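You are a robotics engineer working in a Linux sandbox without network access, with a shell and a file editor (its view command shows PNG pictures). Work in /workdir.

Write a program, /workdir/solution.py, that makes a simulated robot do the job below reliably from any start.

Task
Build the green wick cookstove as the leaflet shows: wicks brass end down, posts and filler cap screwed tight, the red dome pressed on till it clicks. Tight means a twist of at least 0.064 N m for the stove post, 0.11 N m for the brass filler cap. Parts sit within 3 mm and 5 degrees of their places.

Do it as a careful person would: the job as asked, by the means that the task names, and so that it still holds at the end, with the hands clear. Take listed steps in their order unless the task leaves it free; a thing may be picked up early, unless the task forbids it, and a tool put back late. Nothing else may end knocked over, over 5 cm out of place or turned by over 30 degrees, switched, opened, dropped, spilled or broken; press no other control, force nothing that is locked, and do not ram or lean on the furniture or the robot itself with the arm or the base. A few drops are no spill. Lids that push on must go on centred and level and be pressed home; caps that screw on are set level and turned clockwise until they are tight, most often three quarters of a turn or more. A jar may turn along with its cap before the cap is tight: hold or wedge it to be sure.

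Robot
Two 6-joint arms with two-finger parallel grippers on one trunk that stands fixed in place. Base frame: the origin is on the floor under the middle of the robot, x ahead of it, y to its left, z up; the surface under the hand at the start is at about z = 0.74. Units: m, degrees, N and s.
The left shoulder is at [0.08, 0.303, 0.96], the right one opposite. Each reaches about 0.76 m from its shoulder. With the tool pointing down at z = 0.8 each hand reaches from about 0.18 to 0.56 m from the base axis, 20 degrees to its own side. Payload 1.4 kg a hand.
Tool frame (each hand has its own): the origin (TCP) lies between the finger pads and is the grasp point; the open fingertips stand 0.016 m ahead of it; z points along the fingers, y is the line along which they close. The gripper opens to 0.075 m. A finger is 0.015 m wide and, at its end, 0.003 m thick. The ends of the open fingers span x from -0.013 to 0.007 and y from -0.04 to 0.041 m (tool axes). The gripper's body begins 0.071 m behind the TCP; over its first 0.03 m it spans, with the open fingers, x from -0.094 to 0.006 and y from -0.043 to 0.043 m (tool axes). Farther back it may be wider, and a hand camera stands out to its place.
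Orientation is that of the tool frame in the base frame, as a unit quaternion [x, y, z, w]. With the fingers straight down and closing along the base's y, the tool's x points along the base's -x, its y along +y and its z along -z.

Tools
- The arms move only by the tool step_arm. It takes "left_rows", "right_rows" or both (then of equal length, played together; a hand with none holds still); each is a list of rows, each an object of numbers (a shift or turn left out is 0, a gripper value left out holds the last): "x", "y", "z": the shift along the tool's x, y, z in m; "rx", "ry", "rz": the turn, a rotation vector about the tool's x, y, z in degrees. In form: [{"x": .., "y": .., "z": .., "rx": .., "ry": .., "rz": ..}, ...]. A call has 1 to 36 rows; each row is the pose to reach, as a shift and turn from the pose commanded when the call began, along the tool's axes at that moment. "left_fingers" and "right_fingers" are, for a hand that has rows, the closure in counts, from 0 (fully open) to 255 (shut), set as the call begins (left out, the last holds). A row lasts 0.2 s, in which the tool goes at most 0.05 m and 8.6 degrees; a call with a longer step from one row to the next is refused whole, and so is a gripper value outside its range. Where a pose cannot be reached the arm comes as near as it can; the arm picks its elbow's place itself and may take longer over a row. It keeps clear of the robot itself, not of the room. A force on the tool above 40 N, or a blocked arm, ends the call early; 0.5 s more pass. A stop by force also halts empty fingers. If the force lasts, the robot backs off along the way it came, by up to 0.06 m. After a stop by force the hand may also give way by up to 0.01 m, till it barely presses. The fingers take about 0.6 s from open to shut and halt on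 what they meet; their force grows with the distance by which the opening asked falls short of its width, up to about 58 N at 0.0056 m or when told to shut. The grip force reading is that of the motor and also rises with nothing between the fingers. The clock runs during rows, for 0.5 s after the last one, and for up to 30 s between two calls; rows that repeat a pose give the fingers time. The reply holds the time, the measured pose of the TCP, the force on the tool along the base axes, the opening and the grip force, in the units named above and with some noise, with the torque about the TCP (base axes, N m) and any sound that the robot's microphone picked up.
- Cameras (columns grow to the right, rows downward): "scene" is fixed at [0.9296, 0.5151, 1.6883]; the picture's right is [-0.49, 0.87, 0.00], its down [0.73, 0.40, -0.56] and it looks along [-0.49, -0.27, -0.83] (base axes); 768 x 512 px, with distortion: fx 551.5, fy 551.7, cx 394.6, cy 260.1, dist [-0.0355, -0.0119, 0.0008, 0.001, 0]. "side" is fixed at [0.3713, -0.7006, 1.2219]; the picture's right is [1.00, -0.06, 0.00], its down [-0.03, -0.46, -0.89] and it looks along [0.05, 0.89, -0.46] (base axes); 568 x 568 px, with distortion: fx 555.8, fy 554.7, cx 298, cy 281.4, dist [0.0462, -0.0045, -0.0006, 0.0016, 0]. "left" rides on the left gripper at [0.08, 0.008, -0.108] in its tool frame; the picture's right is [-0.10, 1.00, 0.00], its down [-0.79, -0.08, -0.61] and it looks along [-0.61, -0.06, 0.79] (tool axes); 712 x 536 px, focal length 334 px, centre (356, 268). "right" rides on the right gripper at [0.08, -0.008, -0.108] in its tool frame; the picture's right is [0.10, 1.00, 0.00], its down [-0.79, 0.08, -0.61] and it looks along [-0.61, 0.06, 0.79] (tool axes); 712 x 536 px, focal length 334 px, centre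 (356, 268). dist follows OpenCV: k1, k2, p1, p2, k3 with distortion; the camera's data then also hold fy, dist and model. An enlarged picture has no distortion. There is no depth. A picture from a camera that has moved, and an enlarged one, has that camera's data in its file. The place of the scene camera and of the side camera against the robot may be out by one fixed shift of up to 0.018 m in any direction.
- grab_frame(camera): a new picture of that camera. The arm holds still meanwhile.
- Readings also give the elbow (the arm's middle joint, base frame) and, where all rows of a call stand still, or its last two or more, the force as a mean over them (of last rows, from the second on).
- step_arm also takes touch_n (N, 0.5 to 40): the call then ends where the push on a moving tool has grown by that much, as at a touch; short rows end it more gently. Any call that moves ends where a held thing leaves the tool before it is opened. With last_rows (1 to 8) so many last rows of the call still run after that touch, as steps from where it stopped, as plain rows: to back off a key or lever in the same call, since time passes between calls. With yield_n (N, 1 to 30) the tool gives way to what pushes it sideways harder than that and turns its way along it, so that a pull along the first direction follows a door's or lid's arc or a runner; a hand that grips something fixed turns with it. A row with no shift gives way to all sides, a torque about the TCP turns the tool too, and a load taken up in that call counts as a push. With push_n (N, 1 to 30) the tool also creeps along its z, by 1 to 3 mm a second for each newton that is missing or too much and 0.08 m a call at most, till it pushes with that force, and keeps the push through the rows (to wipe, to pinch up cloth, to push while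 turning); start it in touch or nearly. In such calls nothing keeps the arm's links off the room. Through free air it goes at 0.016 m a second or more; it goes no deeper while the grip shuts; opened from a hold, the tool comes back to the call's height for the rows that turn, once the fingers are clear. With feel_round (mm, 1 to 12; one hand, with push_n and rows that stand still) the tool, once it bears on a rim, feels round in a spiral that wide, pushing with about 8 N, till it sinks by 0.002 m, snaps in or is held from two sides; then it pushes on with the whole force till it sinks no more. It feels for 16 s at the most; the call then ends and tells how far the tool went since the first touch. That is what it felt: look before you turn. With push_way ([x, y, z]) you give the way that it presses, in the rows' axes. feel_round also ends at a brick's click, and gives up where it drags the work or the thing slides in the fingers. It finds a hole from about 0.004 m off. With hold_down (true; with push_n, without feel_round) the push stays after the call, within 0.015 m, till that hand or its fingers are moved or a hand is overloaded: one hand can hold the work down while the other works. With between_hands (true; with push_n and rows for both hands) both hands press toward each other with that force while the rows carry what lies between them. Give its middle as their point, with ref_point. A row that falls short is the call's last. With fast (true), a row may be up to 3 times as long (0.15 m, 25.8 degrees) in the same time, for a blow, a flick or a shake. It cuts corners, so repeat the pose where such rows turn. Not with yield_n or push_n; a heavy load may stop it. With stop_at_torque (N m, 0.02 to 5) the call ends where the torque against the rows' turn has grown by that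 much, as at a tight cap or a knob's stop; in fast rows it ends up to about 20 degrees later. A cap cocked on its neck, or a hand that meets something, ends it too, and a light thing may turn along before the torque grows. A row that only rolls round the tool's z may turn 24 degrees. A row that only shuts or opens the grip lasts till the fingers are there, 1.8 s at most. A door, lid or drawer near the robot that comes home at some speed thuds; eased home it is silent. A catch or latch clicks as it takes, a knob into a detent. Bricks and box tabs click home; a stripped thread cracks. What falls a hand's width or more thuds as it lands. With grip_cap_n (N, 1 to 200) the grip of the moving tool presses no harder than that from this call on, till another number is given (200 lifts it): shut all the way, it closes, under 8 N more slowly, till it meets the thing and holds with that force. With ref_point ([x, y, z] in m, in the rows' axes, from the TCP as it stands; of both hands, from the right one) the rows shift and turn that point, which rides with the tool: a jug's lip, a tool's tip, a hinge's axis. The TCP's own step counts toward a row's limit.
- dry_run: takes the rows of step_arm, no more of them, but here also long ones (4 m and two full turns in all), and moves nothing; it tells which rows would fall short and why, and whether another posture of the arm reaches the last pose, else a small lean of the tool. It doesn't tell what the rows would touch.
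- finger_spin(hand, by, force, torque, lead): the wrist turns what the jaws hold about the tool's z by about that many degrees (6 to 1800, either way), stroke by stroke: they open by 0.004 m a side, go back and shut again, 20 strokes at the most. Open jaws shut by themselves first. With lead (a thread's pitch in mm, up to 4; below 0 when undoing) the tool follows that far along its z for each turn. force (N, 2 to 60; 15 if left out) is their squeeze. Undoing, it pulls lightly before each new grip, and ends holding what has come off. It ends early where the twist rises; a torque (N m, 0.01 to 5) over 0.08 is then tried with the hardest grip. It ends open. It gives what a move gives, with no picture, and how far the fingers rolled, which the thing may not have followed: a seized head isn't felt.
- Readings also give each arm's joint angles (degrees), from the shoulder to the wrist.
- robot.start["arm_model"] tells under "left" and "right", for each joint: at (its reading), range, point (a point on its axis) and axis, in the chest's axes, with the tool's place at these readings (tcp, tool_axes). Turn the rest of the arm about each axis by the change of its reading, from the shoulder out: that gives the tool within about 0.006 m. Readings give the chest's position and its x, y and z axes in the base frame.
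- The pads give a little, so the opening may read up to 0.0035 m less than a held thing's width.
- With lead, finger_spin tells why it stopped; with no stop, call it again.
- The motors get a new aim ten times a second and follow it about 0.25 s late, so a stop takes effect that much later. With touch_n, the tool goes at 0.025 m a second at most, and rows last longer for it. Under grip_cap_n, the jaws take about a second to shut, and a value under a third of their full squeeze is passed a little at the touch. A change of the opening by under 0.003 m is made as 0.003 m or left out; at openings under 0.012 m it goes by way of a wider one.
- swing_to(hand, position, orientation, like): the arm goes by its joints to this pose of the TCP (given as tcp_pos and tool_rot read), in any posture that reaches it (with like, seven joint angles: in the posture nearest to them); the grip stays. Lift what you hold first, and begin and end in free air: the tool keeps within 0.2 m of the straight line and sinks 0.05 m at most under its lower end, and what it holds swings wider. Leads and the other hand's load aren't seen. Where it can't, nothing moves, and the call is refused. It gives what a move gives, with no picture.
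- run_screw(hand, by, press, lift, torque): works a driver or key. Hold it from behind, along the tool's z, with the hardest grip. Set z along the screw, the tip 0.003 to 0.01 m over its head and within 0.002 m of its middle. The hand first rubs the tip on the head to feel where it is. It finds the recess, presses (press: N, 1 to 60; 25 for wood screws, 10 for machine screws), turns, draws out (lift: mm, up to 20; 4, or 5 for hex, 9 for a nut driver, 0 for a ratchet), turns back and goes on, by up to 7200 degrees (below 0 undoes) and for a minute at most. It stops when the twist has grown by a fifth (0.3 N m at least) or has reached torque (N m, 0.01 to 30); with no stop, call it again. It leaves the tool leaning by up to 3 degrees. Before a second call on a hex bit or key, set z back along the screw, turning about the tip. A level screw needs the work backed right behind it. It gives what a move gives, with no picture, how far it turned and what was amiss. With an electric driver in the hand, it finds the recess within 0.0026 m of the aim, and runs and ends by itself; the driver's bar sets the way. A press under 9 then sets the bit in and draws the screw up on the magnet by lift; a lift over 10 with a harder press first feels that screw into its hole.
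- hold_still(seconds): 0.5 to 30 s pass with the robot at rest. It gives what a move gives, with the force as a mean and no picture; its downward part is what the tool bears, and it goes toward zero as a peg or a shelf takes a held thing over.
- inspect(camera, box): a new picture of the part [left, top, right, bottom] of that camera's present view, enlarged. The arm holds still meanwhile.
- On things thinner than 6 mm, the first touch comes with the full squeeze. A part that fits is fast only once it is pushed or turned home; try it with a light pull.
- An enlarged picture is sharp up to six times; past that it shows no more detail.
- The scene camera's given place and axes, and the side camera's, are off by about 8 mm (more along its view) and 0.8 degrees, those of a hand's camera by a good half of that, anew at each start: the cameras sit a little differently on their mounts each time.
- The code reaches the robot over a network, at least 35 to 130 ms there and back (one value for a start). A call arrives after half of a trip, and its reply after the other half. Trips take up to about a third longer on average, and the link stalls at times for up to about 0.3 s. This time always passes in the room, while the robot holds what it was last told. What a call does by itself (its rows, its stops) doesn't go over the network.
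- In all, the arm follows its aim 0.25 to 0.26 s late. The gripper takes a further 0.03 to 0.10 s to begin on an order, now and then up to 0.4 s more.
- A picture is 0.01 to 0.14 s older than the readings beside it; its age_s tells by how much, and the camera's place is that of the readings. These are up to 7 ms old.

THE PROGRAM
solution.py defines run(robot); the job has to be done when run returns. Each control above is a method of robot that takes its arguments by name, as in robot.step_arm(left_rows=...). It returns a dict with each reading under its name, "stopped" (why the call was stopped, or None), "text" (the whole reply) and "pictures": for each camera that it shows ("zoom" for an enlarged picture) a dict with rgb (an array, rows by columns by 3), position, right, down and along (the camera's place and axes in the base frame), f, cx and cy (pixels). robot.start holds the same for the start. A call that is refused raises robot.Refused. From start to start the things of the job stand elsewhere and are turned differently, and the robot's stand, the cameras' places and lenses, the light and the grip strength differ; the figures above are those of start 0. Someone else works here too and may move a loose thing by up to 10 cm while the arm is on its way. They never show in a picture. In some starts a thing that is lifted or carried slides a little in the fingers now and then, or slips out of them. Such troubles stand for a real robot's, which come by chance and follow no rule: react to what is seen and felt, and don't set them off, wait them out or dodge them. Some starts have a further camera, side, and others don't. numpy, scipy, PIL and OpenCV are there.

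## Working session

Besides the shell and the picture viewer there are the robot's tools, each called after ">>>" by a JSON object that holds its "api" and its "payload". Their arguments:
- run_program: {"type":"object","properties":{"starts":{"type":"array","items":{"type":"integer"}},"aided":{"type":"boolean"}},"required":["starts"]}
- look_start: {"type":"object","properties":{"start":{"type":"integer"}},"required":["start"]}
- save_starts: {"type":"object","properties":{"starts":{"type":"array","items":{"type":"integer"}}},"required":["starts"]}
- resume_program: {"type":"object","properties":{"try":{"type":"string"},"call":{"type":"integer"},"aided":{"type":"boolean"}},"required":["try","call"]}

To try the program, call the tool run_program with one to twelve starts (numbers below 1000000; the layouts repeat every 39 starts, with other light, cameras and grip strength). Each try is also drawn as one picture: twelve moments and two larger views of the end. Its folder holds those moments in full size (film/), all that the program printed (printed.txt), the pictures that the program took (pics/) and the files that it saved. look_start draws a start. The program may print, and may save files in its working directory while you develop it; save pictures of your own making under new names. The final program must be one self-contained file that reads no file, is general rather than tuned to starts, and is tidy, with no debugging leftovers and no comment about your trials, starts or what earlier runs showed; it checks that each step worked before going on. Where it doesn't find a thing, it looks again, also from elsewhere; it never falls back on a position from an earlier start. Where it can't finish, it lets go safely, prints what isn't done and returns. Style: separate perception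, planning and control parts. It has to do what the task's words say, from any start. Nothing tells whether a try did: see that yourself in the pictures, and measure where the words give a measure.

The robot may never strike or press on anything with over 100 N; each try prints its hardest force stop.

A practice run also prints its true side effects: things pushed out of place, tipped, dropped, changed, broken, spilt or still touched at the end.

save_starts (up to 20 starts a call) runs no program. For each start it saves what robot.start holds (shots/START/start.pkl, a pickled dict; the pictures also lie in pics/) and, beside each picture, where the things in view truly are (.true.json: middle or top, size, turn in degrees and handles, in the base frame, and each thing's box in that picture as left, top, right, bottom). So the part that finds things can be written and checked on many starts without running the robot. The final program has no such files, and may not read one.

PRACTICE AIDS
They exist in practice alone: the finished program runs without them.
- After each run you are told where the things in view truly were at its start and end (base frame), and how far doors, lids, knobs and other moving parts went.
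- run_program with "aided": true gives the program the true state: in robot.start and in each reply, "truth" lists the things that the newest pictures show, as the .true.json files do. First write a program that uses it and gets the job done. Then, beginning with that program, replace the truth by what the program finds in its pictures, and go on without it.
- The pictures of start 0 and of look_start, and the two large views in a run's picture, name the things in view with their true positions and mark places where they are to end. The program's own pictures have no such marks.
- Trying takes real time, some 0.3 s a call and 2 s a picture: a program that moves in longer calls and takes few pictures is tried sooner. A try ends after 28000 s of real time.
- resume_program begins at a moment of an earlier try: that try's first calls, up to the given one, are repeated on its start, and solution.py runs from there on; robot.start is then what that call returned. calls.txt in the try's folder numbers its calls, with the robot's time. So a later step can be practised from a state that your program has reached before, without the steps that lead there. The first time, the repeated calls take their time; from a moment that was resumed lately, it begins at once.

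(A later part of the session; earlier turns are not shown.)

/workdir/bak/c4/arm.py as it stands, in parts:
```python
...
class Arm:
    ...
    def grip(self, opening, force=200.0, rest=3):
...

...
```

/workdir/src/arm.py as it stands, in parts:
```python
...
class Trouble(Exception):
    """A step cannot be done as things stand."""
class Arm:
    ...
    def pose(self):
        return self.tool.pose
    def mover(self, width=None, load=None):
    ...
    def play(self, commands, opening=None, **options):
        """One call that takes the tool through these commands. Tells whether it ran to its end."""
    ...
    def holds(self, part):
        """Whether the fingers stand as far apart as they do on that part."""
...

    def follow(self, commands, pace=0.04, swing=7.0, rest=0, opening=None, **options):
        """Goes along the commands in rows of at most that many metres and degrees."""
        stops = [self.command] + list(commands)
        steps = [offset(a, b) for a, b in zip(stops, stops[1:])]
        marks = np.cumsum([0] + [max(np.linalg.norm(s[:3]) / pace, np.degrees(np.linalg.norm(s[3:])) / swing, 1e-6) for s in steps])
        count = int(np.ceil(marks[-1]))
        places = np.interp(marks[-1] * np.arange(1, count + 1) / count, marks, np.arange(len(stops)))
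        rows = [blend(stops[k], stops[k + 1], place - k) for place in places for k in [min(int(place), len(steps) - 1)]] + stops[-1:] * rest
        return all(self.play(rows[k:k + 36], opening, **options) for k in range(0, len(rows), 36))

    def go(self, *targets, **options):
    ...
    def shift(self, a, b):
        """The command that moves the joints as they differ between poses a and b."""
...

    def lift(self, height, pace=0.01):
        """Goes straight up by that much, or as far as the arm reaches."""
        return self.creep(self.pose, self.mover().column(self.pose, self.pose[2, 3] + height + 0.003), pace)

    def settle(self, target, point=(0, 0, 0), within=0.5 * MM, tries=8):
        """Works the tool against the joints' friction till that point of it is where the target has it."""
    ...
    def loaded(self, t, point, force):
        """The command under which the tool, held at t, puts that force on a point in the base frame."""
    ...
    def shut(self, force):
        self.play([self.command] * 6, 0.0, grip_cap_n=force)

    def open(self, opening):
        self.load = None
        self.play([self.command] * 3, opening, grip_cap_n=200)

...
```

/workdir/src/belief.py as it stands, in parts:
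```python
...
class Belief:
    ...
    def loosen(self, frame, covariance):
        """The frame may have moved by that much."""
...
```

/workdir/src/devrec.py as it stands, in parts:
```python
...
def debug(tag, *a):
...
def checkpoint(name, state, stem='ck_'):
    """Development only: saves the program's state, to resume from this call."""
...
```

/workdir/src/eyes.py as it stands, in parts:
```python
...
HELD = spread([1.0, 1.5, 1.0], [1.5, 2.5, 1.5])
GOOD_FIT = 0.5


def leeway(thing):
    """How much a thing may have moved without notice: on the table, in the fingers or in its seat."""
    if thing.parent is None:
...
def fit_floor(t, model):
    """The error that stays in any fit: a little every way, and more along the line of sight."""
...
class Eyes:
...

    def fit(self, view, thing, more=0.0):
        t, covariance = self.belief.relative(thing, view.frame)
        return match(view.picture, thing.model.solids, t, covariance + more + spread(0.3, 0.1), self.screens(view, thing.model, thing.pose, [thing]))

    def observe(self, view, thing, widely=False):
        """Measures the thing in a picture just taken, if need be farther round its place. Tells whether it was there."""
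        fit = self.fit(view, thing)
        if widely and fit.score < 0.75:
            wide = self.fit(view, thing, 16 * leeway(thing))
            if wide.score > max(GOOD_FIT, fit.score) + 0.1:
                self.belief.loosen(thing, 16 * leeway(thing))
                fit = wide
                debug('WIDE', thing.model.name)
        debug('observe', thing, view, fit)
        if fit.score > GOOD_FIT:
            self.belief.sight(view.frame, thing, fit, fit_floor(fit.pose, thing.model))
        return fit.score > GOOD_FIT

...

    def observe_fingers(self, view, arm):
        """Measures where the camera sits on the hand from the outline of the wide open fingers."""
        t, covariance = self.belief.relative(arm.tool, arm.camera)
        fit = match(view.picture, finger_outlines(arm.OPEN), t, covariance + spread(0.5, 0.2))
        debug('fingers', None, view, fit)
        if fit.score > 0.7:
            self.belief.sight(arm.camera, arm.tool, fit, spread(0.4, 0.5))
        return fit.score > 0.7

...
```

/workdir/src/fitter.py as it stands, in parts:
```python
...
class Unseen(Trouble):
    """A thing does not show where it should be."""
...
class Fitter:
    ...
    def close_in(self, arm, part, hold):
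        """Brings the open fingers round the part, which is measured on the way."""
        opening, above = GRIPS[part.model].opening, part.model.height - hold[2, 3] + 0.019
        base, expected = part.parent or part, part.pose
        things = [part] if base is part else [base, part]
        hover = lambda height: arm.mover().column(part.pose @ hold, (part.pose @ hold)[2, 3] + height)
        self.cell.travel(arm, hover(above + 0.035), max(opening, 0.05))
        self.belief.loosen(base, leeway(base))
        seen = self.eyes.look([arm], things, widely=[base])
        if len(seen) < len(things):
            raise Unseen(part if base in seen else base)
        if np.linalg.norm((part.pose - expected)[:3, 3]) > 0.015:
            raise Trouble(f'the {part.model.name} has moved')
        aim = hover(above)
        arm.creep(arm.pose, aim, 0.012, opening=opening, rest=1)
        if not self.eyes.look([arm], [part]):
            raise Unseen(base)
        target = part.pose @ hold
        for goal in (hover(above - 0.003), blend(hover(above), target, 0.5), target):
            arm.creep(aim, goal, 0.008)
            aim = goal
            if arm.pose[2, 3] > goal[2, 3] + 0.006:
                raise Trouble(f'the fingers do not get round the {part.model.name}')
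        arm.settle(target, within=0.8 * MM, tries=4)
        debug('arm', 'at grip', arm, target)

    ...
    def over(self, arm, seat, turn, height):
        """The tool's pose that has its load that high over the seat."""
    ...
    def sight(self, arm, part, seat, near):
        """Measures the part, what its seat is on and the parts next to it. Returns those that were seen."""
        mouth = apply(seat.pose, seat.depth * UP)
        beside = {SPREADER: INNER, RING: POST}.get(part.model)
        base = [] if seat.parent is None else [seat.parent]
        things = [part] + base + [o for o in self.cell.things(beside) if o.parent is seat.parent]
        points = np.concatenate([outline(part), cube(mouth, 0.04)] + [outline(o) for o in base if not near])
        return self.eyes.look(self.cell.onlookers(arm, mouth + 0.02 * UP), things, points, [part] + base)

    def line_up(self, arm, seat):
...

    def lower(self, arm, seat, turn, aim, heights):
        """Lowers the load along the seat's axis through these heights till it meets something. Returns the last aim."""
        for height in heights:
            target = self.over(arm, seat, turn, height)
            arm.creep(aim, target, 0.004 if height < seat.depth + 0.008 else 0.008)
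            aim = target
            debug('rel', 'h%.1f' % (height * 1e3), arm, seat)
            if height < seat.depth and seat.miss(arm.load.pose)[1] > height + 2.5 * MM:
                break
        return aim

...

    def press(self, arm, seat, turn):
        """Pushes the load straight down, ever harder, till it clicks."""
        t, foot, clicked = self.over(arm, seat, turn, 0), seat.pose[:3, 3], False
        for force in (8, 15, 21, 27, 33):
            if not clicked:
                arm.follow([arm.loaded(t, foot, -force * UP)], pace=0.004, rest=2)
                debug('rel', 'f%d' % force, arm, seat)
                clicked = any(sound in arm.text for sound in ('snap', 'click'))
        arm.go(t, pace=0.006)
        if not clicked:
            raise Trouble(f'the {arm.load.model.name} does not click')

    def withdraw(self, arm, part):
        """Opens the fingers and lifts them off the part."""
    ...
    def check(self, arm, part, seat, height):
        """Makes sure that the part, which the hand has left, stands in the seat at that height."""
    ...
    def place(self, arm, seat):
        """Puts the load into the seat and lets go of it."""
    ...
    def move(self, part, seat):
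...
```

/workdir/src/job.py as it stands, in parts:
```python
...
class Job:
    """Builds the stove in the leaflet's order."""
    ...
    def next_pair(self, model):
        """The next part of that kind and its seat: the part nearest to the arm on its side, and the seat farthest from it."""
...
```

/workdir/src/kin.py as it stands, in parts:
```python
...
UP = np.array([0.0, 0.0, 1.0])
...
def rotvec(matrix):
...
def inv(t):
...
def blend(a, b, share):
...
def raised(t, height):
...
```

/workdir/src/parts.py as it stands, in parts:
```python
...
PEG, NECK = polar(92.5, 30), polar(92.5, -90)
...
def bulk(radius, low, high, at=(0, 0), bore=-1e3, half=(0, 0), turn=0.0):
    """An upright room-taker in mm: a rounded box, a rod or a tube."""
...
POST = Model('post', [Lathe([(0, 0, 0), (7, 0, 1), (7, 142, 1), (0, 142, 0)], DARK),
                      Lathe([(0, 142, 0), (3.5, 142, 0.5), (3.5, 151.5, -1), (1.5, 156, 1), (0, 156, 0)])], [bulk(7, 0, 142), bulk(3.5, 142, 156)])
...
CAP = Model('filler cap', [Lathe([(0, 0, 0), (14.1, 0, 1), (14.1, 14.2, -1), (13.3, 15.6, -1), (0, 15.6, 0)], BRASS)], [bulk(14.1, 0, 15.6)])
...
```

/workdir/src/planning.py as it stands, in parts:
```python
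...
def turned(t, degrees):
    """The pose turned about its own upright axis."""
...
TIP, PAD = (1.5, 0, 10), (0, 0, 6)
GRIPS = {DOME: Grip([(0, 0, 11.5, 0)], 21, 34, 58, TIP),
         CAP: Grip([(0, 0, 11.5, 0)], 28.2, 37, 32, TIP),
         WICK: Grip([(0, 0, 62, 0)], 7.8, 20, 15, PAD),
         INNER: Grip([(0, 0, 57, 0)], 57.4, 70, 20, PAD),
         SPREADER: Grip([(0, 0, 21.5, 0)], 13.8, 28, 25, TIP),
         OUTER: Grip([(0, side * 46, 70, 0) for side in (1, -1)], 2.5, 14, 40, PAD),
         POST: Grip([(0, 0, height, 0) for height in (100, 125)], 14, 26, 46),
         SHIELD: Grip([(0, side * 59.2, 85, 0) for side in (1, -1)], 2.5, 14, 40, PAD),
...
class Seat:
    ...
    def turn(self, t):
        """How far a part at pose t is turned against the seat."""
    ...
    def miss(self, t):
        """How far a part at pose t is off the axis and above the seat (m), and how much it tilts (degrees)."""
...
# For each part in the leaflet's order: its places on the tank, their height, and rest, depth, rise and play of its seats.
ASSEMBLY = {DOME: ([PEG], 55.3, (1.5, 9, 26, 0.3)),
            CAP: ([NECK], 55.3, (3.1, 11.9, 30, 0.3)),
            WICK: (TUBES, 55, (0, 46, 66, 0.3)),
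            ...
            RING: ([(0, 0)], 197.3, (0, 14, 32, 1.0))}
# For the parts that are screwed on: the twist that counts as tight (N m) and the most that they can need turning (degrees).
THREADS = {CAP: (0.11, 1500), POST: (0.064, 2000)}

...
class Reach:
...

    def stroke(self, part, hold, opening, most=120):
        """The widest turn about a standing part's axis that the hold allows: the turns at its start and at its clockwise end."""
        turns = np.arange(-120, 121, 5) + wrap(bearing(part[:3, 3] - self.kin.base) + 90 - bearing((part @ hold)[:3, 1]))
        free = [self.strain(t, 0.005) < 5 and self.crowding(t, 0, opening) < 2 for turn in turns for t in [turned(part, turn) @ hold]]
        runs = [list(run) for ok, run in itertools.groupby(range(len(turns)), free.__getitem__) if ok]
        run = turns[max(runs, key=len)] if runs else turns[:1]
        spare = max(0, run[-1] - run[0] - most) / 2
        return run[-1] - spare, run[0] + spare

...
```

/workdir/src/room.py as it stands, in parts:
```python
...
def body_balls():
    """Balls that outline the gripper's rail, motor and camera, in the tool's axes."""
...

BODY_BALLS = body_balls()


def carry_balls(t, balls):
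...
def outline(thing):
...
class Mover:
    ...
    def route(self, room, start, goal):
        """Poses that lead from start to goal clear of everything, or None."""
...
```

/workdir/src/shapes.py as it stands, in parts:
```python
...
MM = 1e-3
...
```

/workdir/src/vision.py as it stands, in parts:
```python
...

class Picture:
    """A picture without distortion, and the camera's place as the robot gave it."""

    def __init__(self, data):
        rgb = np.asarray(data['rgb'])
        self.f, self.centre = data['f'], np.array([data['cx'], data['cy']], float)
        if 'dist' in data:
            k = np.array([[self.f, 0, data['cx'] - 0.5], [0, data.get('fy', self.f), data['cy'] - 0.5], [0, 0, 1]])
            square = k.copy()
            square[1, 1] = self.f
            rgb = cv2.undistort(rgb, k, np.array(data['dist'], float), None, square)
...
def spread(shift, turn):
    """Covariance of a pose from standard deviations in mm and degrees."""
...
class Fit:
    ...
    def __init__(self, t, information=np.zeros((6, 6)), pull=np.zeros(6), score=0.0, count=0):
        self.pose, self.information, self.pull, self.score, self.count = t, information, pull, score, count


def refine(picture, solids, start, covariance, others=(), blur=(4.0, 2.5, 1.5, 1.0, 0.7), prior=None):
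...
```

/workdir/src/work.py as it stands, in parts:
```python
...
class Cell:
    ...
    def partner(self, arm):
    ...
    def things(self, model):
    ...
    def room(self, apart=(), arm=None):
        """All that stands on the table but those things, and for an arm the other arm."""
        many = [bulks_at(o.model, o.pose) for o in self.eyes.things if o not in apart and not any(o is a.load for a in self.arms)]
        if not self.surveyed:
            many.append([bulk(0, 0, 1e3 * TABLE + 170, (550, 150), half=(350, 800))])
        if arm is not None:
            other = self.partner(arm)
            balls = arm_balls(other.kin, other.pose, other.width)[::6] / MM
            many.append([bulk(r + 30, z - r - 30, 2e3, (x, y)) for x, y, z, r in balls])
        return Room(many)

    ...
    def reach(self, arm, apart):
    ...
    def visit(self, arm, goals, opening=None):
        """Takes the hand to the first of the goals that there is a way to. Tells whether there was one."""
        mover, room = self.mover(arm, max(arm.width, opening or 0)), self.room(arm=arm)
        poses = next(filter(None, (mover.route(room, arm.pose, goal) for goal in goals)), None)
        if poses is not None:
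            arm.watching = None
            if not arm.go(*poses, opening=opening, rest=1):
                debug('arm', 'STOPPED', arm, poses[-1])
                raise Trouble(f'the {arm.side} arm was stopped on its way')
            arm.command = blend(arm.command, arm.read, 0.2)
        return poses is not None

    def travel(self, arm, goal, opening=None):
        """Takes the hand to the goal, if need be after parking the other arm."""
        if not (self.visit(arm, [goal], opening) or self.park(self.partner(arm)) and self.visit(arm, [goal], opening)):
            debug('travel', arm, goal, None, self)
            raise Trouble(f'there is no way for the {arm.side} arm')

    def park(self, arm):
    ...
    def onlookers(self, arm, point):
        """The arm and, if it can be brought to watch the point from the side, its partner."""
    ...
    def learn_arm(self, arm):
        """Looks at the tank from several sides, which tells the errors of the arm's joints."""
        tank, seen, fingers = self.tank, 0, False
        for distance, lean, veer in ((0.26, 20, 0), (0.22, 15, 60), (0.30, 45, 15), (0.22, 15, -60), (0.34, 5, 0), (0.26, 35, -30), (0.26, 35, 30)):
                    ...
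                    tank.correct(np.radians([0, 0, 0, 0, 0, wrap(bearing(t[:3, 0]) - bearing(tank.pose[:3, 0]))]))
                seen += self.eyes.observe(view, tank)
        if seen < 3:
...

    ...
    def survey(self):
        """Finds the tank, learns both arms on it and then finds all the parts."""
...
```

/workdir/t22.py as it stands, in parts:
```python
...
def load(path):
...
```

```bash
cd /workdir && python - <<'EOF'
s=open('src/vision.py').read()
s=s.replace('''        self.pose, self.information, self.pull, self.score, self.count = t, information, pull, score, count
''','''        self.pose, self.information, self.pull, self.score, self.count = t, information, pull, score, count
        self.good = score > GOOD_FIT
''')
s=s.replace('''

class Picture:''','''
GOOD_FIT = 0.5


class Picture:''',1)
open('src/vision.py','w').write(s)

s=open('src/eyes.py').read()
s=s.replace("GOOD_FIT = 0.5\n","")
a=s.index('    def observe(self'); b=s.index('    def observe_fingers')
s=s[:a]+'''    def observe(self, views, thing, widely=False):
        """Measures the thing in pictures just taken, if need be farther round its place. Returns the best fit."""
        fits = [self.fit(view, thing) for view in views]
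        best = max(fits, key=lambda fit: fit.score)
        if widely and best.score < 0.7:
            wide, view = max(((self.fit(view, thing, 16 * leeway(thing)), view) for view in views), key=lambda pair: pair[0].score)
            if wide.score > max(GOOD_FIT, best.score) + 0.1:
                debug('WIDE', thing.model.name, round(best.score, 2))
                debug('observe', thing, view, wide)
                self.belief.loosen(thing, 16 * leeway(thing))
                self.belief.sight(view.frame, thing, wide, fit_floor(wide.pose, thing.model))
                best, views = wide, [other for other in views if other is not view]
                fits = [self.fit(other, thing) for other in views]
        for view, fit in zip(views, fits):
            debug('observe', thing, view, fit)
            if fit.good:
                self.belief.sight(view.frame, thing, fit, fit_floor(fit.pose, thing.model))
        return best

    def look(self, arms, things, points=None, widely=()):
        """Measures the things with each arm's camera, enlarging those points or else the things. Returns their best fits."""
        points = np.concatenate([outline(thing) for thing in things]) if points is None else points
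        views = [self.view(arm, points) for arm in arms]
        return {thing: self.observe(views, thing, thing in widely) for thing in things}

'''+s[b:]
open('src/eyes.py','w').write(s)

s=open('src/work.py').read()
s=s.replace("seen += self.eyes.observe(view, tank)","seen += self.eyes.observe([view], tank).good")
s=s.replace('''        if not self.surveyed:
            many.append(''','''        many.append(TRUNK)
        if not self.surveyed:
            many.append(''')
a=s.index('        mover, room = self.mover(arm, max('); b=s.index('    def travel(')
s=s[:a]+'''        mover, room = self.mover(arm, max(arm.width, opening or 0)), self.room(arm=arm)
        for poses in filter(None, (mover.route(room, arm.pose, goal) for goal in goals)):
            arm.watching = None
            if arm.go(*poses, opening=opening):
                arm.command = blend(arm.command, arm.read, 0.2)
                return True
            debug('arm', 'STOPPED', arm, poses[-1])
            if arm.stopped:
                raise Trouble(f'the {arm.side} arm met something')
        return False

'''+s[b:]
open('src/work.py','w').write(s)

s=open('src/room.py').read()
s=s.replace('''BODY_BALLS = body_balls()
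''','''BODY_BALLS = body_balls()
TRUNK = [bulk(0, 820, 895, (35, 0), half=(125, 425)), bulk(45, 895, 1800, (-40, 0))] + [bulk(62, 895, 1020, (60, y)) for y in (-300, 300)]
''')
open('src/room.py','w').write(s)

s=open('src/arm.py').read()
s=s.replace("pace=0.04, swing=7.0,","pace=0.046, swing=8.2,")
s=s.replace('''    def lift(self''','''    def descend(self, drop, *plumbs, pace=0.006):
        """Goes down by drop and meanwhile most of the way to each of the plumbs, which are poses at the present height."""
        now = self.pose
        stops = [blend(now, plumb, 0.65) for plumb in plumbs]
        return self.follow([self.shift(now, raised(t, -drop * (k + 1) / len(stops))) for k, t in enumerate(stops)], pace)

    def lift(self''')
s=s.replace("self.play([self.command] * 6, 0.0, grip_cap_n=force)","self.play([self.command] * 4, 0.0, grip_cap_n=force)")
s=s.replace("self.play([self.command] * 3, opening, grip_cap_n=200)","self.play([self.command], opening, grip_cap_n=200)")
open('src/arm.py','w').write(s)

s=open('src/planning.py').read()
s=s.replace("(1.5, 9, 26, 0.3)","(3.0, 9, 26, 0.3)").replace("CAP: ([NECK], 55.3, (3.1, 11.9, 30, 0.3))","CAP: ([NECK], 55.5, (4.0, 11.7, 30, 0.3))")
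s=s.replace("28.2, 37, 32, TIP","28.2, 37, 30, TIP").replace("14, 26, 46)","14, 26, 50)")
s=s.replace("""(N m) and the most that they can need turning (degrees).
THREADS = {CAP: (0.11, 1500), POST: (0.064, 2000)}""","""(N m) and about how far they turn till then (degrees).
THREADS = {CAP: (0.11, 750), POST: (0.064, 1100)}""")
open('src/planning.py','w').write(s)

s=open('src/fitter.py').read()
s=s.replace('''        seen = self.eyes.look([arm], things, widely=[base])
        if len(seen) < len(things):
            raise Unseen(part if base in seen else base)
''','''        fits = self.eyes.look([arm], things, widely=[base])
        if not fits[base].good and (fits[base].count > 40 or not fits[part].good):
            raise Unseen(base)
''')
s=s.replace('''        if not self.eyes.look([arm], [part]):
            raise Unseen(base)
''','''        if not self.eyes.look([arm], [part])[part].good:
            raise Unseen(base if fits[part].good else part)
''')
s=s.replace('''        things = [part] + base + [o for''','''        things = base + [part] + [o for''')
s=s.replace('''        return self.eyes.look(self.cell.onlookers(arm, mouth + 0.02 * UP), things, points, [part] + base)
''','''        fits = self.eyes.look(self.cell.onlookers(arm, mouth + 0.02 * UP), things, points, [part] + base)
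        return [thing for thing in things if fits[thing].good]
''')
a=s.index('    def lower(self'); b=s.index('    def press(')
s=s[:a]+'''    def lower(self, arm, seat, turn, drop, wiggle=0.0):
        """Lowers the load by drop and steers it toward the seat's axis, twisting it to and fro by wiggle."""
        height = seat.miss(arm.load.pose)[1]
        turns = [turn + wiggle, turn - wiggle, turn] if wiggle else [turn]
        arm.descend(drop, *(self.over(arm, seat, t, height) for t in turns), pace=0.004 if height < seat.depth + 0.008 else 0.012)
        debug('rel', 'drop %.1f' % (drop * 1e3), arm, seat)

    def sink(self, arm, seat, turn):
        """Feels the load into the seat, in small steps at its mouth. Tells whether it came to rest there."""
        part, free, stalls, waits = arm.load, arm.force[2], 0, 0
        for _ in range(30):
            aside, height, _ = seat.miss(part.pose)
            push = arm.force[2] - free
            if height < seat.rest + (2.2 if push > 2.5 else -0.8) * MM:
                return True
            if push > 2.5:
                stalls += 1
                if stalls > 5:
                    break
                if stalls % 3 == 1:
                    self.belief.loosen(part, leeway(part) / 9)
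                    self.sight(arm, part, seat, near=True)
                self.lower(arm, seat, turn, min(0.3, 4 - push) * MM, min(12.0, np.degrees(2 * MM / part.model.radius)))
            elif height < seat.depth - 2.5 * MM:
                self.lower(arm, seat, turn, np.clip(height - seat.rest + MM, 1.5 * MM, 0.016))
            else:
                astray = aside > seat.play + 0.6 * MM and 0 < height - seat.depth < 3 * MM and waits < 2
                waits += astray
                self.lower(arm, seat, turn, (0.5 if astray else 2.4) * MM)
        return False

    def insert(self, arm, seat, turn):
        """Brings the load from over the seat to rest in it."""
        part, near = arm.load, seat.depth + 0.007
        for _ in range(3):
            for height in np.r_[np.arange(near + 0.005, seat.miss(part.pose)[1] - 0.004, 0.03)[::-1], near]:
                self.lower(arm, seat, turn, max(MM, seat.miss(part.pose)[1] - height))
            self.belief.loosen(part, leeway(part) / 9)
            if part not in self.sight(arm, part, seat, near=True):
                raise Unseen(part)
            if self.sink(arm, seat, turn):
                return
            arm.lift(near + 0.012 - seat.miss(part.pose)[1], 0.005)
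            for thing in filter(None, (part, seat.parent)):
                self.belief.loosen(thing, leeway(thing))
            self.sight(arm, part, seat, near=False)
        raise Trouble(f'the {part.model.name} does not go into its place')

'''+s[b:]
s=s.replace("for force in (8, 15, 21, 27, 33):","for force in (9, 15, 21, 27, 33):")
a=s.index('    def stroke(self'); b=s.index('    def fit(self')
s=s[:a]+'''    def stroke(self, arm, part, at, start, end, force):
        """Takes a new grip and turns the part clockwise. Returns the turn that it got to and the twist that it felt there."""
        arm.settle(at(start), within=MM, tries=2)
        arm.shut(force)
        if not arm.holds(part):
            raise Trouble(f'the fingers missed the {part.model.name}')
        arc = lambda a, b: [arm.loaded(at(turn), part.pose[:3, 3], -1.5 * UP) for turn in np.linspace(a, b, int(abs(a - b) / 10) + 2)]
        arm.follow(arc(start, end), stop_at_torque=THREADS[part.model][0] + 0.04)
        now = start + np.degrees(rotvec(arm.pose[:3, :3] @ at(start)[:3, :3].T)[2])
        debug('arm', 'turned %.0f' % (start - now), arm, at(now))
        twists = [] if arm.stopped else [arm.torque[2]]
        while now > end + 4 and len(twists) < 3:
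            arm.follow(arc(now, now - 6)[1:], swing=3.5)
            now, twists = now - 6, twists + [arm.torque[2]]
        debug('twists', np.array(twists))
        return now, np.mean(twists or 0)

    def tighten(self, part, seat):
        """Screws a part that rests on its thread down till it is home and two strokes running find it tight."""
        grip, (tight, usual) = GRIPS[part.model], THREADS[part.model]
        (_, hold, start, end), arm = min(((self.cell.reach(arm, [part]).twist(part.pose, grip), arm) for arm in self.cell.arms),
                                         key=lambda option: option[0][0])
        debug('TWIST', part.model.name, arm.side, round(np.degrees(np.arccos(-hold[2, 2]))), hold[2, 3], start - end)
        if start - end < 25:
            raise Trouble(f'no arm can turn the {part.model.name}')
        spin, now, total, running = seat.turn(part.pose), (start + end) / 2, 0, 0
        at = lambda turn: raised(turned(seat.pose, spin + turn), seat.rest / 2) @ hold
        self.cell.park(self.cell.partner(arm))
        self.close_in(arm, part, inv(part.pose) @ at(now))
        while running < 2:
            if total > 2 * usual:
                raise Trouble(f'the {part.model.name} does not get tight')
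            begin = min(start, now + 50) if running else start
            arm.go(*map(at, np.linspace(now, begin, 12)))
            now, twist = self.stroke(arm, part, at, begin, max(end, begin - 50) if running else end, grip.force * max(1, total / usual - 0.2))
            arm.open(grip.opening)
            self.belief.loosen(seat.parent, leeway(seat.parent) / 16)
            self.belief.loosen(part, spread([0, 0, 0.5], 0))
            self.eyes.look([arm], [seat.parent, part])
            total, running = total + max(begin - now, 30), running + 1 if twist > tight + 0.025 else 0
            debug('screwed', round(total), np.array(seat.miss(part.pose)) * [1e3, 1e3, 1])
        arm.go(*map(at, np.linspace(now, (start + end) / 2, 8)))
        self.withdraw(arm, part)
        self.check(arm, part, seat, 0)

'''+s[b:]
open('src/fitter.py','w').write(s)
EOF
cat > src/exp17.py <<'EOF'
def test(robot):
    job = Job(robot); cell = job.cell; F = job.fitter
    cell.survey()
    checkpoint('survey', job)
    for k in range(3):
        part, seat = job.next_pair(POST)
        if k == 0: F.fit(part, seat)
        else:
            F.move(part, seat)
        job.done.append(part)
        debug('truth', 'post')
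        checkpoint('post', job)
EOF
python build.py devrec exp0 exp17
```

```text
1975 solution.py
```

>>> {"api": "run_program", "payload": {"starts": [36,1,30,33], "aided": true}}

```text
start 36: the program ran to its end; ended at 88 s after 55 calls; force stops 0; side effects: ks post2 is still touched; picture: runs/024_start36/film.png
truly, at the start (base frame, m): green stove tank middle [0.48, 0.0, 0.792], turned -90.0 degrees; stove wick middle [0.334, 0.268, 0.783], turned -66.0 degrees; stove wick middle [0.349, 0.235, 0.783], turned -66.0 degrees; stove wick middle [0.364, 0.202, 0.783], turned -66.0 degrees; stove wick middle [0.379, 0.17, 0.783], turned -66.0 degrees; stove wick middle [0.371, 0.285, 0.783], turned -66.0 degrees; stove wick middle [0.385, 0.252, 0.783], turned -66.0 degrees; stove wick middle [0.4, 0.219, 0.783], turned -66.0 degrees; stove wick middle [0.415, 0.186, 0.783], turned -66.0 degrees; inner burner sleeve middle [0.341, 0.365, 0.772], turned -170.0 degrees; outer burner sleeve middle [0.564, 0.365, 0.78], turned 99.0 degrees; green heat shield middle [0.585, 0.217, 0.787], turned -93.0 degrees; flame spreader middle [0.305, -0.049, 0.754], turned 76.0 degrees; black pot ring middle [0.533, -0.245, 0.752], turned -91.0 degrees; stove post middle [0.335, -0.239, 0.826], turned -92.0 degrees; stove post middle [0.334, -0.284, 0.826], turned -92.0 degrees
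truly, at the end (base frame, m): green stove tank middle [0.48, 0.0, 0.792], turned -90.0 degrees; stove wick middle [0.334, 0.268, 0.783], turned -66.0 degrees; stove wick middle [0.349, 0.235, 0.783], turned -66.0 degrees; stove wick middle [0.364, 0.202, 0.783], turned -66.0 degrees; stove wick middle [0.379, 0.17, 0.783], turned -66.0 degrees; stove wick middle [0.371, 0.285, 0.783], turned -66.0 degrees; stove wick middle [0.385, 0.252, 0.783], turned -66.0 degrees; stove wick middle [0.4, 0.219, 0.783], turned -66.0 degrees; stove wick middle [0.415, 0.186, 0.783], turned -66.0 degrees; inner burner sleeve middle [0.341, 0.365, 0.772], turned -170.0 degrees; outer burner sleeve middle [0.564, 0.365, 0.78], turned 99.0 degrees; green heat shield middle [0.585, 0.217, 0.787], turned -93.0 degrees; flame spreader middle [0.305, -0.049, 0.754], turned 76.0 degrees; black pot ring middle [0.533, -0.245, 0.752], turned -91.0 degrees; stove post middle [0.335, -0.239, 0.826], turned -92.0 degrees; stove post middle [0.334, -0.284, 0.826], turned -92.0 degrees
Traceback (most recent call last):
  File "solution.py", line 1953, in run
    test(robot)
    ~~~~^^^^^^^
  File "solution.py", line 1970, in test
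    if k == 0: F.fit(part, seat)
               ~~~~~^^^^^^^^^^^^
  File "solution.py", line 1803, in fit
    self.move(part, seat)
    ~~~~~~~~~^^^^^^^^^^^^
  File "solution.py", line 1754, in move
    self.persist(part, lambda: self.place(self.holder(part) or self.pick(part, seat), seat))
    ~~~~~~~~~~~~^^^^^^^^^^^^^^^^^^^^^^^^^^^^^^^^^^^^^^^^^^^^^^^^^^^^^^^^^^^^^^^^^^^^^^^^^^^^
  File "solution.py", line 1747, in persist
    return action()
  File "solution.py", line 1754, in <lambda>
    self.persist(part, lambda: self.place(self.holder(part) or self.pick(part, seat), seat))
                               ~~~~~~~~~~^^^^^^^^^^^^^^^^^^^^^^^^^^^^^^^^^^^^^^^^^^^^^^^^^^
  File "solution.py", line 1718, in place
    turn = self.line_up(arm, seat)
  File "solution.py", line 1625, in line_up
    self.cell.travel(arm, arm.mover().column(raised(t, seat.rise), t[2, 3] + max(seat.rise, 0.06)))
    ~~~~~~~~~~~~~~~~^^^^^^^^^^^^^^^^^^^^^^^^^^^^^^^^^^^^^^^^^^^^^^^^^^^^^^^^^^^^^^^^^^^^^^^^^^^^^^^
  File "solution.py", line 1440, in travel
    raise Trouble(f'there is no way for the {arm.side} arm')
<run_path>.Trouble: there is no way for the right arm

start 1: the program ran to its end; ended at 277 s after 196 calls; force stops 0; side effects: none; picture: runs/024_start1/film.png
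truly, at the start (base frame, m): green stove tank middle [0.482, -0.035, 0.792], turned -89.0 degrees; stove wick middle [0.306, 0.279, 0.783], turned -82.0 degrees; stove wick middle [0.311, 0.243, 0.783], turned -82.0 degrees; stove wick middle [0.316, 0.207, 0.783], turned -82.0 degrees; stove wick middle [0.321, 0.172, 0.783], turned -82.0 degrees; stove wick middle [0.346, 0.284, 0.783], turned -82.0 degrees; stove wick middle [0.351, 0.248, 0.783], turned -82.0 degrees; stove wick middle [0.356, 0.213, 0.783], turned -82.0 degrees; stove wick middle [0.361, 0.177, 0.783], turned -82.0 degrees; inner burner sleeve middle [0.427, 0.46, 0.772], turned -147.0 degrees; outer burner sleeve middle [0.612, 0.464, 0.78], turned -171.0 degrees; green heat shield middle [0.58, 0.194, 0.787], turned 83.0 degrees; flame spreader middle [0.445, 0.146, 0.754], turned 0.0 degrees; black pot ring middle [0.595, -0.308, 0.752], turned -77.0 degrees; stove post middle [0.365, -0.216, 0.826], turned -106.0 degrees; stove post middle [0.352, -0.259, 0.826], turned -106.0 degrees
truly, at the end (base frame, m): green stove tank middle [0.479, -0.037, 0.792], turned -90.0 degrees; stove wick middle [0.306, 0.279, 0.783], turned -82.0 degrees; stove wick middle [0.311, 0.243, 0.783], turned -82.0 degrees; stove wick middle [0.316, 0.207, 0.783], turned -82.0 degrees; stove wick middle [0.321, 0.172, 0.783], turned -82.0 degrees; stove wick middle [0.346, 0.284, 0.783], turned -82.0 degrees; stove wick middle [0.351, 0.248, 0.783], turned -82.0 degrees; stove wick middle [0.356, 0.213, 0.783], turned -82.0 degrees; stove wick middle [0.361, 0.177, 0.783], turned -82.0 degrees; inner burner sleeve middle [0.427, 0.46, 0.772], turned -147.0 degrees; outer burner sleeve middle [0.612,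 0.464, 0.78], turned -171.0 degrees; green heat shield middle [0.58, 0.194, 0.787], turned 83.0 degrees; flame spreader middle [0.445, 0.146, 0.754], turned 0.0 degrees; black pot ring middle [0.595, -0.308, 0.752], turned -77.0 degrees; stove post middle [0.436, -0.113, 0.876], turned -90.0 degrees; stove post middle [0.435, 0.039, 0.876], turned -71.0 degrees

start 30: the program ran to its end; ended at 141 s after 97 calls; force stops 0; side effects: none; picture: runs/024_start30/film.png
truly, at the start (base frame, m): green stove tank middle [0.475, 0.059, 0.792], turned -89.0 degrees; stove wick middle [0.315, 0.356, 0.783], turned -96.0 degrees; stove wick middle [0.311, 0.32, 0.783], turned -96.0 degrees; stove wick middle [0.308, 0.284, 0.783], turned -96.0 degrees; stove wick middle [0.304, 0.248, 0.783], turned -96.0 degrees; stove wick middle [0.355, 0.352, 0.783], turned -96.0 degrees; stove wick middle [0.351, 0.316, 0.783], turned -96.0 degrees; stove wick middle [0.348, 0.28, 0.783], turned -96.0 degrees; stove wick middle [0.344, 0.244, 0.783], turned -96.0 degrees; inner burner sleeve middle [0.413, 0.524, 0.772], turned 124.0 degrees; outer burner sleeve middle [0.555, 0.493, 0.78], turned -32.0 degrees; green heat shield middle [0.483, 0.311, 0.787], turned -2.0 degrees; flame spreader middle [0.29, 0.074, 0.754], turned 50.0 degrees; black pot ring middle [0.601, -0.217, 0.752], turned 65.0 degrees; stove post middle [0.33, -0.128, 0.826], turned -98.0 degrees; stove post middle [0.324, -0.173, 0.826], turned -98.0 degrees
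truly, at the end (base frame, m): green stove tank middle [0.475, 0.059, 0.792], turned -89.0 degrees; stove wick middle [0.315, 0.356, 0.783], turned -96.0 degrees; stove wick middle [0.311, 0.32, 0.783], turned -96.0 degrees; stove wick middle [0.308, 0.284, 0.783], turned -96.0 degrees; stove wick middle [0.304, 0.248, 0.783], turned -96.0 degrees; stove wick middle [0.355, 0.352, 0.783], turned -96.0 degrees; stove wick middle [0.351, 0.316, 0.783], turned -96.0 degrees; stove wick middle [0.348, 0.28, 0.783], turned -96.0 degrees; stove wick middle [0.344, 0.244, 0.783], turned -96.0 degrees; inner burner sleeve middle [0.413, 0.524, 0.772], turned 124.0 degrees; outer burner sleeve middle [0.555, 0.493, 0.78], turned -32.0 degrees; green heat shield middle [0.483, 0.311, 0.787], turned -2.0 degrees; flame spreader middle [0.29, 0.074, 0.754], turned 50.0 degrees; black pot ring middle [0.601, -0.217, 0.752], turned 65.0 degrees; stove post middle [0.33, -0.128, 0.826], turned -98.0 degrees; stove post middle [0.324, -0.173, 0.826], turned -98.0 degrees
Traceback (most recent call last):
  File "solution.py", line 1953, in run
    test(robot)
    ~~~~^^^^^^^
  File "solution.py", line 1970, in test
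    if k == 0: F.fit(part, seat)
               ~~~~~^^^^^^^^^^^^
  File "solution.py", line 1805, in fit
    self.persist(part, lambda: self.tighten(part, seat))
    ~~~~~~~~~~~~^^^^^^^^^^^^^^^^^^^^^^^^^^^^^^^^^^^^^^^^
  File "solution.py", line 1747, in persist
    return action()
  File "solution.py", line 1805, in <lambda>
    self.persist(part, lambda: self.tighten(part, seat))
                               ~~~~~~~~~~~~^^^^^^^^^^^^
  File "solution.py", line 1784, in tighten
    self.close_in(arm, part, inv(part.pose) @ at(now))
    ~~~~~~~~~~~~~^^^^^^^^^^^^^^^^^^^^^^^^^^^^^^^^^^^^^
  File "solution.py", line 1574, in close_in
    raise Trouble(f'the {part.model.name} has moved')
<run_path>.Trouble: the post has moved

start 33: the program ran to its end; ended at 332 s after 259 calls; force stops 0; side effects: none; picture: runs/024_start33/film.png
truly, at the start (base frame, m): green stove tank middle [0.481, 0.052, 0.792], turned -91.0 degrees; stove wick middle [0.343, 0.337, 0.783], turned -80.0 degrees; stove wick middle [0.349, 0.302, 0.783], turned -80.0 degrees; stove wick middle [0.356, 0.266, 0.783], turned -80.0 degrees; stove wick middle [0.362, 0.231, 0.783], turned -80.0 degrees; stove wick middle [0.383, 0.344, 0.783], turned -80.0 degrees; stove wick middle [0.389, 0.308, 0.783], turned -80.0 degrees; stove wick middle [0.395, 0.273, 0.783], turned -80.0 degrees; stove wick middle [0.401, 0.237, 0.783], turned -80.0 degrees; inner burner sleeve middle [0.357, 0.475, 0.772], turned -83.0 degrees; outer burner sleeve middle [0.585, 0.398, 0.78], turned -88.0 degrees; green heat shield middle [0.589, 0.257, 0.787], turned 77.0 degrees; flame spreader middle [0.299, 0.12, 0.754], turned -84.0 degrees; black pot ring middle [0.682, -0.213,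 0.752], turned 177.0 degrees; stove post middle [0.336, -0.219, 0.826], turned -71.0 degrees; stove post middle [0.351, -0.261, 0.826], turned -71.0 degrees
truly, at the end (base frame, m): green stove tank middle [0.478, 0.06, 0.792], turned -87.0 degrees; stove wick middle [0.343, 0.337, 0.783], turned -80.0 degrees; stove wick middle [0.349, 0.302, 0.783], turned -80.0 degrees; stove wick middle [0.356, 0.266, 0.783], turned -80.0 degrees; stove wick middle [0.362, 0.231, 0.783], turned -80.0 degrees; stove wick middle [0.383, 0.344, 0.783], turned -80.0 degrees; stove wick middle [0.389, 0.308, 0.783], turned -80.0 degrees; stove wick middle [0.395, 0.273, 0.783], turned -80.0 degrees; stove wick middle [0.401, 0.237, 0.783], turned -80.0 degrees; inner burner sleeve middle [0.357, 0.475, 0.772], turned -83.0 degrees; outer burner sleeve middle [0.585, 0.398, 0.78], turned -88.0 degrees; green heat shield middle [0.589, 0.257, 0.787], turned 77.0 degrees; flame spreader middle [0.299, 0.12, 0.754], turned -84.0 degrees; black pot ring middle [0.682, -0.213, 0.752], turned 177.0 degrees; stove post middle [0.566, 0.064, 0.873], turned -41.0 degrees; stove post middle [0.43, 0.134, 0.876], turned -18.0 degrees
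```

```bash
cd /workdir; for r in runs/02[4-7]*; do echo $r; grep -E 'PLAN|SEATED|TROUBLE|COAX|WIDE|TWIST|STOPPED|CHECK|FOUND|NO R' $r/dev.txt | cut -c1-200; done
```

```text
runs/024_start1
CHECKPOINT survey 28
[28 25 106] PLAN post right 0.98 [(32, 4), (32, 31)]
[56 26 176] SEATED post True [ 0.26 -0.3   0.12]
[56 27 176] TWIST post right 49 0.1 120.0
[135 29 446] SEATED post True [ 0.23 -0.34  0.09]
CHECKPOINT post 135
[135 29 447] PLAN post right 0.26 [(24, 4), (24, 40)]
[168 31 513] SEATED post True [ 0.61 -0.03  0.13]
CHECKPOINT post 168
[168 31 513] PLAN post right 0.03 [(16, 14), (16, 31)]
[196 32 566] SEATED post True [ 0.38 -0.1   0.11]
CHECKPOINT post 196
runs/024_start30
CHECKPOINT survey 28
[28 25 109] PLAN post left 1.11 [(32, -68), (32, -29)]
[63 26 194] SEATED post True [ 0.29 -0.31  0.03]
[63 27 195] TWIST post left 39 0.1 120.0
[66 27 202] TROUBLE the tank is not where it should be
[70 29 211] FOUND AGAIN tank [457.14  68.56] [469.39  62.83]
[70 29 211] TWIST post left 29 0.1 120.0
[73 30 217] WIDE tank 0.46
[73 30 217] TROUBLE the post has moved
[75 30 220] TWIST post left 39 0.1 120.0
[78 30 224] TROUBLE the tank is not where it should be
[82 31 232] FOUND AGAIN tank [450.59  71.6 ] [473.56  63.04]
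[82 32 232] TWIST post left 29 0.1 120.0
[85 32 237] TROUBLE the post has moved
[87 32 241] TWIST post left 39 0.1 120.0
[90 32 244] TROUBLE the tank is not where it should be
[94 34 253] FOUND AGAIN tank [454.67  70.19] [472.19  66.71]
[94 35 254] TWIST post left 29 0.1 120.0
runs/024_start33
CHECKPOINT survey 28
[28 24 100] PLAN post left 1.24 [(36, -59), (36, -29)]
[107 28 270] SEATED post True [ 0.33 -0.29  0.04]
[107 28 270] TWIST post left 44 0.1 120.0
[198 31 554] SEATED post True [ 0.54 -0.49  0.07]
CHECKPOINT post 198
[198 32 555] PLAN post right 1.27 [(36, 0), (36, 54)]
[229 33 624] SEATED post True [0.06 0.39 0.09]
CHECKPOINT post 229
[229 33 624] PLAN post right 0.06 [(20, 1), (20, 34)]
[259 35 685] SEATED post True [ 0.38 -0.05  0.08]
CHECKPOINT post 259
runs/024_start36
CHECKPOINT survey 28
[28 25 104] PLAN post right 1.66 [(36, -12), (36, 30)]
[40 25 137] NO ROUTE right [ 0.34 -0.28  0.85] [0.57 0.   0.95]
CHECKPOINT noroute 40
[40 25 137] TROUBLE there is no way for the right arm
[43 26 146] NO ROUTE right [ 0.34 -0.28  0.85] [0.57 0.   0.95]
CHECKPOINT noroute 43
[43 26 146] TROUBLE there is no way for the right arm
[46 26 153] NO ROUTE right [ 0.34 -0.28  0.85] [0.57 0.   0.95]
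CHECKPOINT noroute 46
[46 26 153] TROUBLE there is no way for the right arm
[49 27 160] NO ROUTE right [ 0.34 -0.28  0.85] [0.57 0.   0.95]
CHECKPOINT noroute 49
[49 27 160] TROUBLE there is no way for the right arm
[52 27 168] NO ROUTE right [ 0.34 -0.28  0.85] [0.57 0.   0.95]
CHECKPOINT noroute 52
[52 27 168] TROUBLE there is no way for the right arm
[55 28 175] NO ROUTE right [ 0.34 -0.28  0.85] [0.57 0.   0.95]
CHECKPOINT noroute 55
```

```bash
cd /workdir; awk -F'[][ ]' '($2>=28 && $2<=107)' runs/024_start33/dev.txt | cut -c1-130 | grep -v 'obs' 
```

```text
[28 11 77] search heat shield 0.47 0.82 (586 276) | 0.31 0.88 (580 276) | 0.28 0.13 (508 326) | 0.25 0.23 (392 202) | 0.24 0.21 (4
[28 12 79] search pot ring 0.71 0.88 (691 -196) | 0.41 0.91 (690 -196) | 0.18 0.89 (687 -191) | 0.17 0.86 (677 -176) | 0.15 0.24 (
[28 16 83] search wick block 0.46 0.82 (370 297) | 0.45 0.84 (362 301) | 0.38 0.85 (367 294) | 0.34 0.23 (374 -253) | 0.29 0.85 (3
[28 19 89] search post block 0.45 0.79 (364 -257) | 0.39 0.80 (363 -262) | 0.31 0.81 (364 -265) | 0.22 0.28 (387 -196) | 0.21 0.51
[28 20 91] search outer sleeve 0.59 0.72 (579 417) | 0.51 0.81 (582 414) | 0.48 0.87 (580 414) | 0.43 0.20 (529 416) | 0.42 0.27 (
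[28 21 93] search inner sleeve 0.71 0.74 (344 488) | 0.60 0.31 (505 365) | 0.56 0.37 (490 424) | 0.53 0.30 (513 422) | 0.53 0.41 (
[28 22 96] search flame spreader 0.68 0.86 (299 127) | 0.65 0.93 (300 127) | 0.32 0.32 (709 180) | 0.29 0.49 (700 554) | 0.29 0.46
[28 23 97] search red dome 0.70 0.87 (477 -193) | 0.69 0.65 (477 -196) | 0.69 0.82 (476 -196)
[28 24 99] search filler cap 0.69 0.80 (313 -133) | 0.66 0.80 (312 -136)
[28 24 100] PLAN post left 1.24 [(36, -59), (36, -29)]
[40 25 137] at grip w26.1 F [-1.9  3.4 -0.4] T [ 0.    0.02 -0.01] [-0.51  0.14 -0.62  0.24  0.05 -0.02]  
[41 25 140] gripped w12.9 F [-0.3  2.3  0.3] T [-0.03  0.01 -0.02] [-0.4  -0.17 -0.41  0.28 -0.02 -0.06]  
[43 25 146] held [ 1.1   2.35  7.11  1.64 -0.24  0.1 ]
[48 25 163] drop 29.4 miss [-1.    0.55 27.88 -0.04  0.19] F [1.4 0.2 0.3] w12.9  
[49 25 165] drop 9.2 miss [ 0.41  0.44 20.7  -0.04  0.19] F [-1.3  1.4 -0.5] w12.9  
[52 25 169] drop 2.4 miss [ 1.14 -0.38 19.89 -0.22  0.5 ] F [-0.1  0.3 -0.1] w12.9  
[53 25 170] drop 2.4 miss [ 1.23 -0.5  16.72 -0.09  0.07] F [-2.4  0.4 -0.6] w12.9  
[54 25 172] drop 2.4 miss [-0.6   0.06 14.51  0.27 -0.1 ] F [ 0.4 -0.5  5.3] w12.9  
[57 26 178] drop -1.8 miss [ 2.19 -1.62 15.85 -0.01  0.45] F [ 1.8 -0.9  2.4] w12.9  
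[58 26 180] drop 0.3 miss [ 1.58  0.83 17.1   0.1  -0.49] F [ 1.4 -1.  -0.3] w12.9  
[59 26 181] drop 2.4 miss [ 1.43  1.47 15.65 -0.11 -0.24] F [ 1.9 -1.6  3.3] w12.9  
[60 26 184] drop 0.2 miss [-0.55 -0.73 13.19  0.21  0.19] F [ 3.4 -1.8 -1. ] w12.9  
[61 26 186] drop 0.5 miss [-0.87 -0.79 12.71  0.33  0.22] F [ 2.4 -0.8 -0.6] w12.9  
[62 26 188] drop 0.5 miss [-0.98 -0.9  11.71  0.33  0.22] F [ 2.2 -1.2 -0.8] w12.9  
[63 26 189] drop 2.4 miss [-0.72 -0.5   9.87  0.09 -0.06] F [ 1.8 -1.1 -1.1] w12.9  
[64 26 191] drop 2.4 miss [-0.23  0.42  7.46  0.1   0.18] F [ 2.8 -0.8  2.8] w12.9  
[67 26 196] drop 0.3 miss [-0.49 -1.    7.56  0.31 -0.13] F [-0.2  0.6 -1.2] w12.9  
[68 26 198] drop 6.0 miss [-0.39 -0.03  5.85  0.25 -0.01] F [-1.5  0.8  7.2] w12.9  
[69 26 202] drop -3.7 miss [ 0.2  -0.91  7.   -0.02  0.35] F [ 2.1 -1.1  4.7] w12.9  
[73 26 209] drop 1.0 miss [ 3.88 -1.14  9.19 -0.81  0.19] F [-4.3  2.4 -9.1] w12.9  
[76 26 214] drop 6.6 miss [ 6.14 -2.17  6.36 -1.54  0.54] F [-0.2  0.7 -5.8] w12.9  
[79 27 219] drop 0.3 miss [10.16 -5.2  11.85 -1.7   1.22] F [ 3.3 -0.5  0.9] w12.9  
[80 27 222] drop -6.0 miss [ 7.44 -3.52 22.81 -1.14  0.87] F [-0.8  0.2 -1.1] w12.9  
[81 27 224] drop -4.0 miss [ 2.33 -0.51 23.86 -0.18  0.26] F [-2.1 -0.4 -1.9] w12.9  
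[84 27 230] drop -3.2 miss [ 2.21 -0.55 34.29 -0.44 -0.32] F [-4.6  2.5 -1.6] w12.9  
[85 27 233] drop -3.5 miss [ 0.72 -0.01 38.04  0.15  0.13] F [ 0.1  0.6 -0.8] w12.9  
[89 27 239] drop 10.7 miss [-2.85  0.41 24.05  0.2  -0.12] F [-3.6  2.7 -1.8] w12.9  
[90 27 240] drop 5.3 miss [-0.41  0.01 19.6   0.08 -0.14] F [ 0.3 -0.6 -0.9] w12.9  
[93 27 244] drop 2.4 miss [-1.04  1.35 16.13  0.46 -0.25] F [-1.8  0.4 -1.2] w12.9  
[94 27 245] drop 2.4 miss [ 0.14  0.12 15.86  0.22 -0.05] F [-0.2  0.2 -0.2] w12.9  
[95 27 248] drop 2.4 miss [ 0.08 -0.08 13.14  0.22 -0.05] F [ 1.8 -1.4  1.1] w12.9  
[96 27 249] drop 2.4 miss [-0.11 -0.12 11.07  0.14  0.25] F [ 2.4 -0.9  5.1] w12.9  
[99 28 255] drop -2.0 miss [ 1.28 -0.71 11.39  0.19  0.3 ] F [ 0.6 -0.8  0.4] w12.9  
[100 28 256] drop 2.4 miss [ 1.68 -0.67 11.   -0.27 -0.01] F [ 2.  -0.5  4.5] w12.9  
[101 28 259] drop -1.4 miss [ 0.24 -0.9   7.55  0.24  0.37] F [ 4.2 -1.9  0.1] w12.9  
[102 28 261] drop 6.0 miss [0.73 0.01 6.84 0.19 0.28] F [ 1.5 -0.8 -0.2] w12.9  
[103 28 264] drop 5.2 miss [-0.07 -0.08  2.09  0.55  0.08] F [ 2.2 -0.2  4.6] w12.9  
[107 28 270] SEATED post True [ 0.33 -0.29  0.04]
[107 28 270] TWIST post left 44 0.1 120.0
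```

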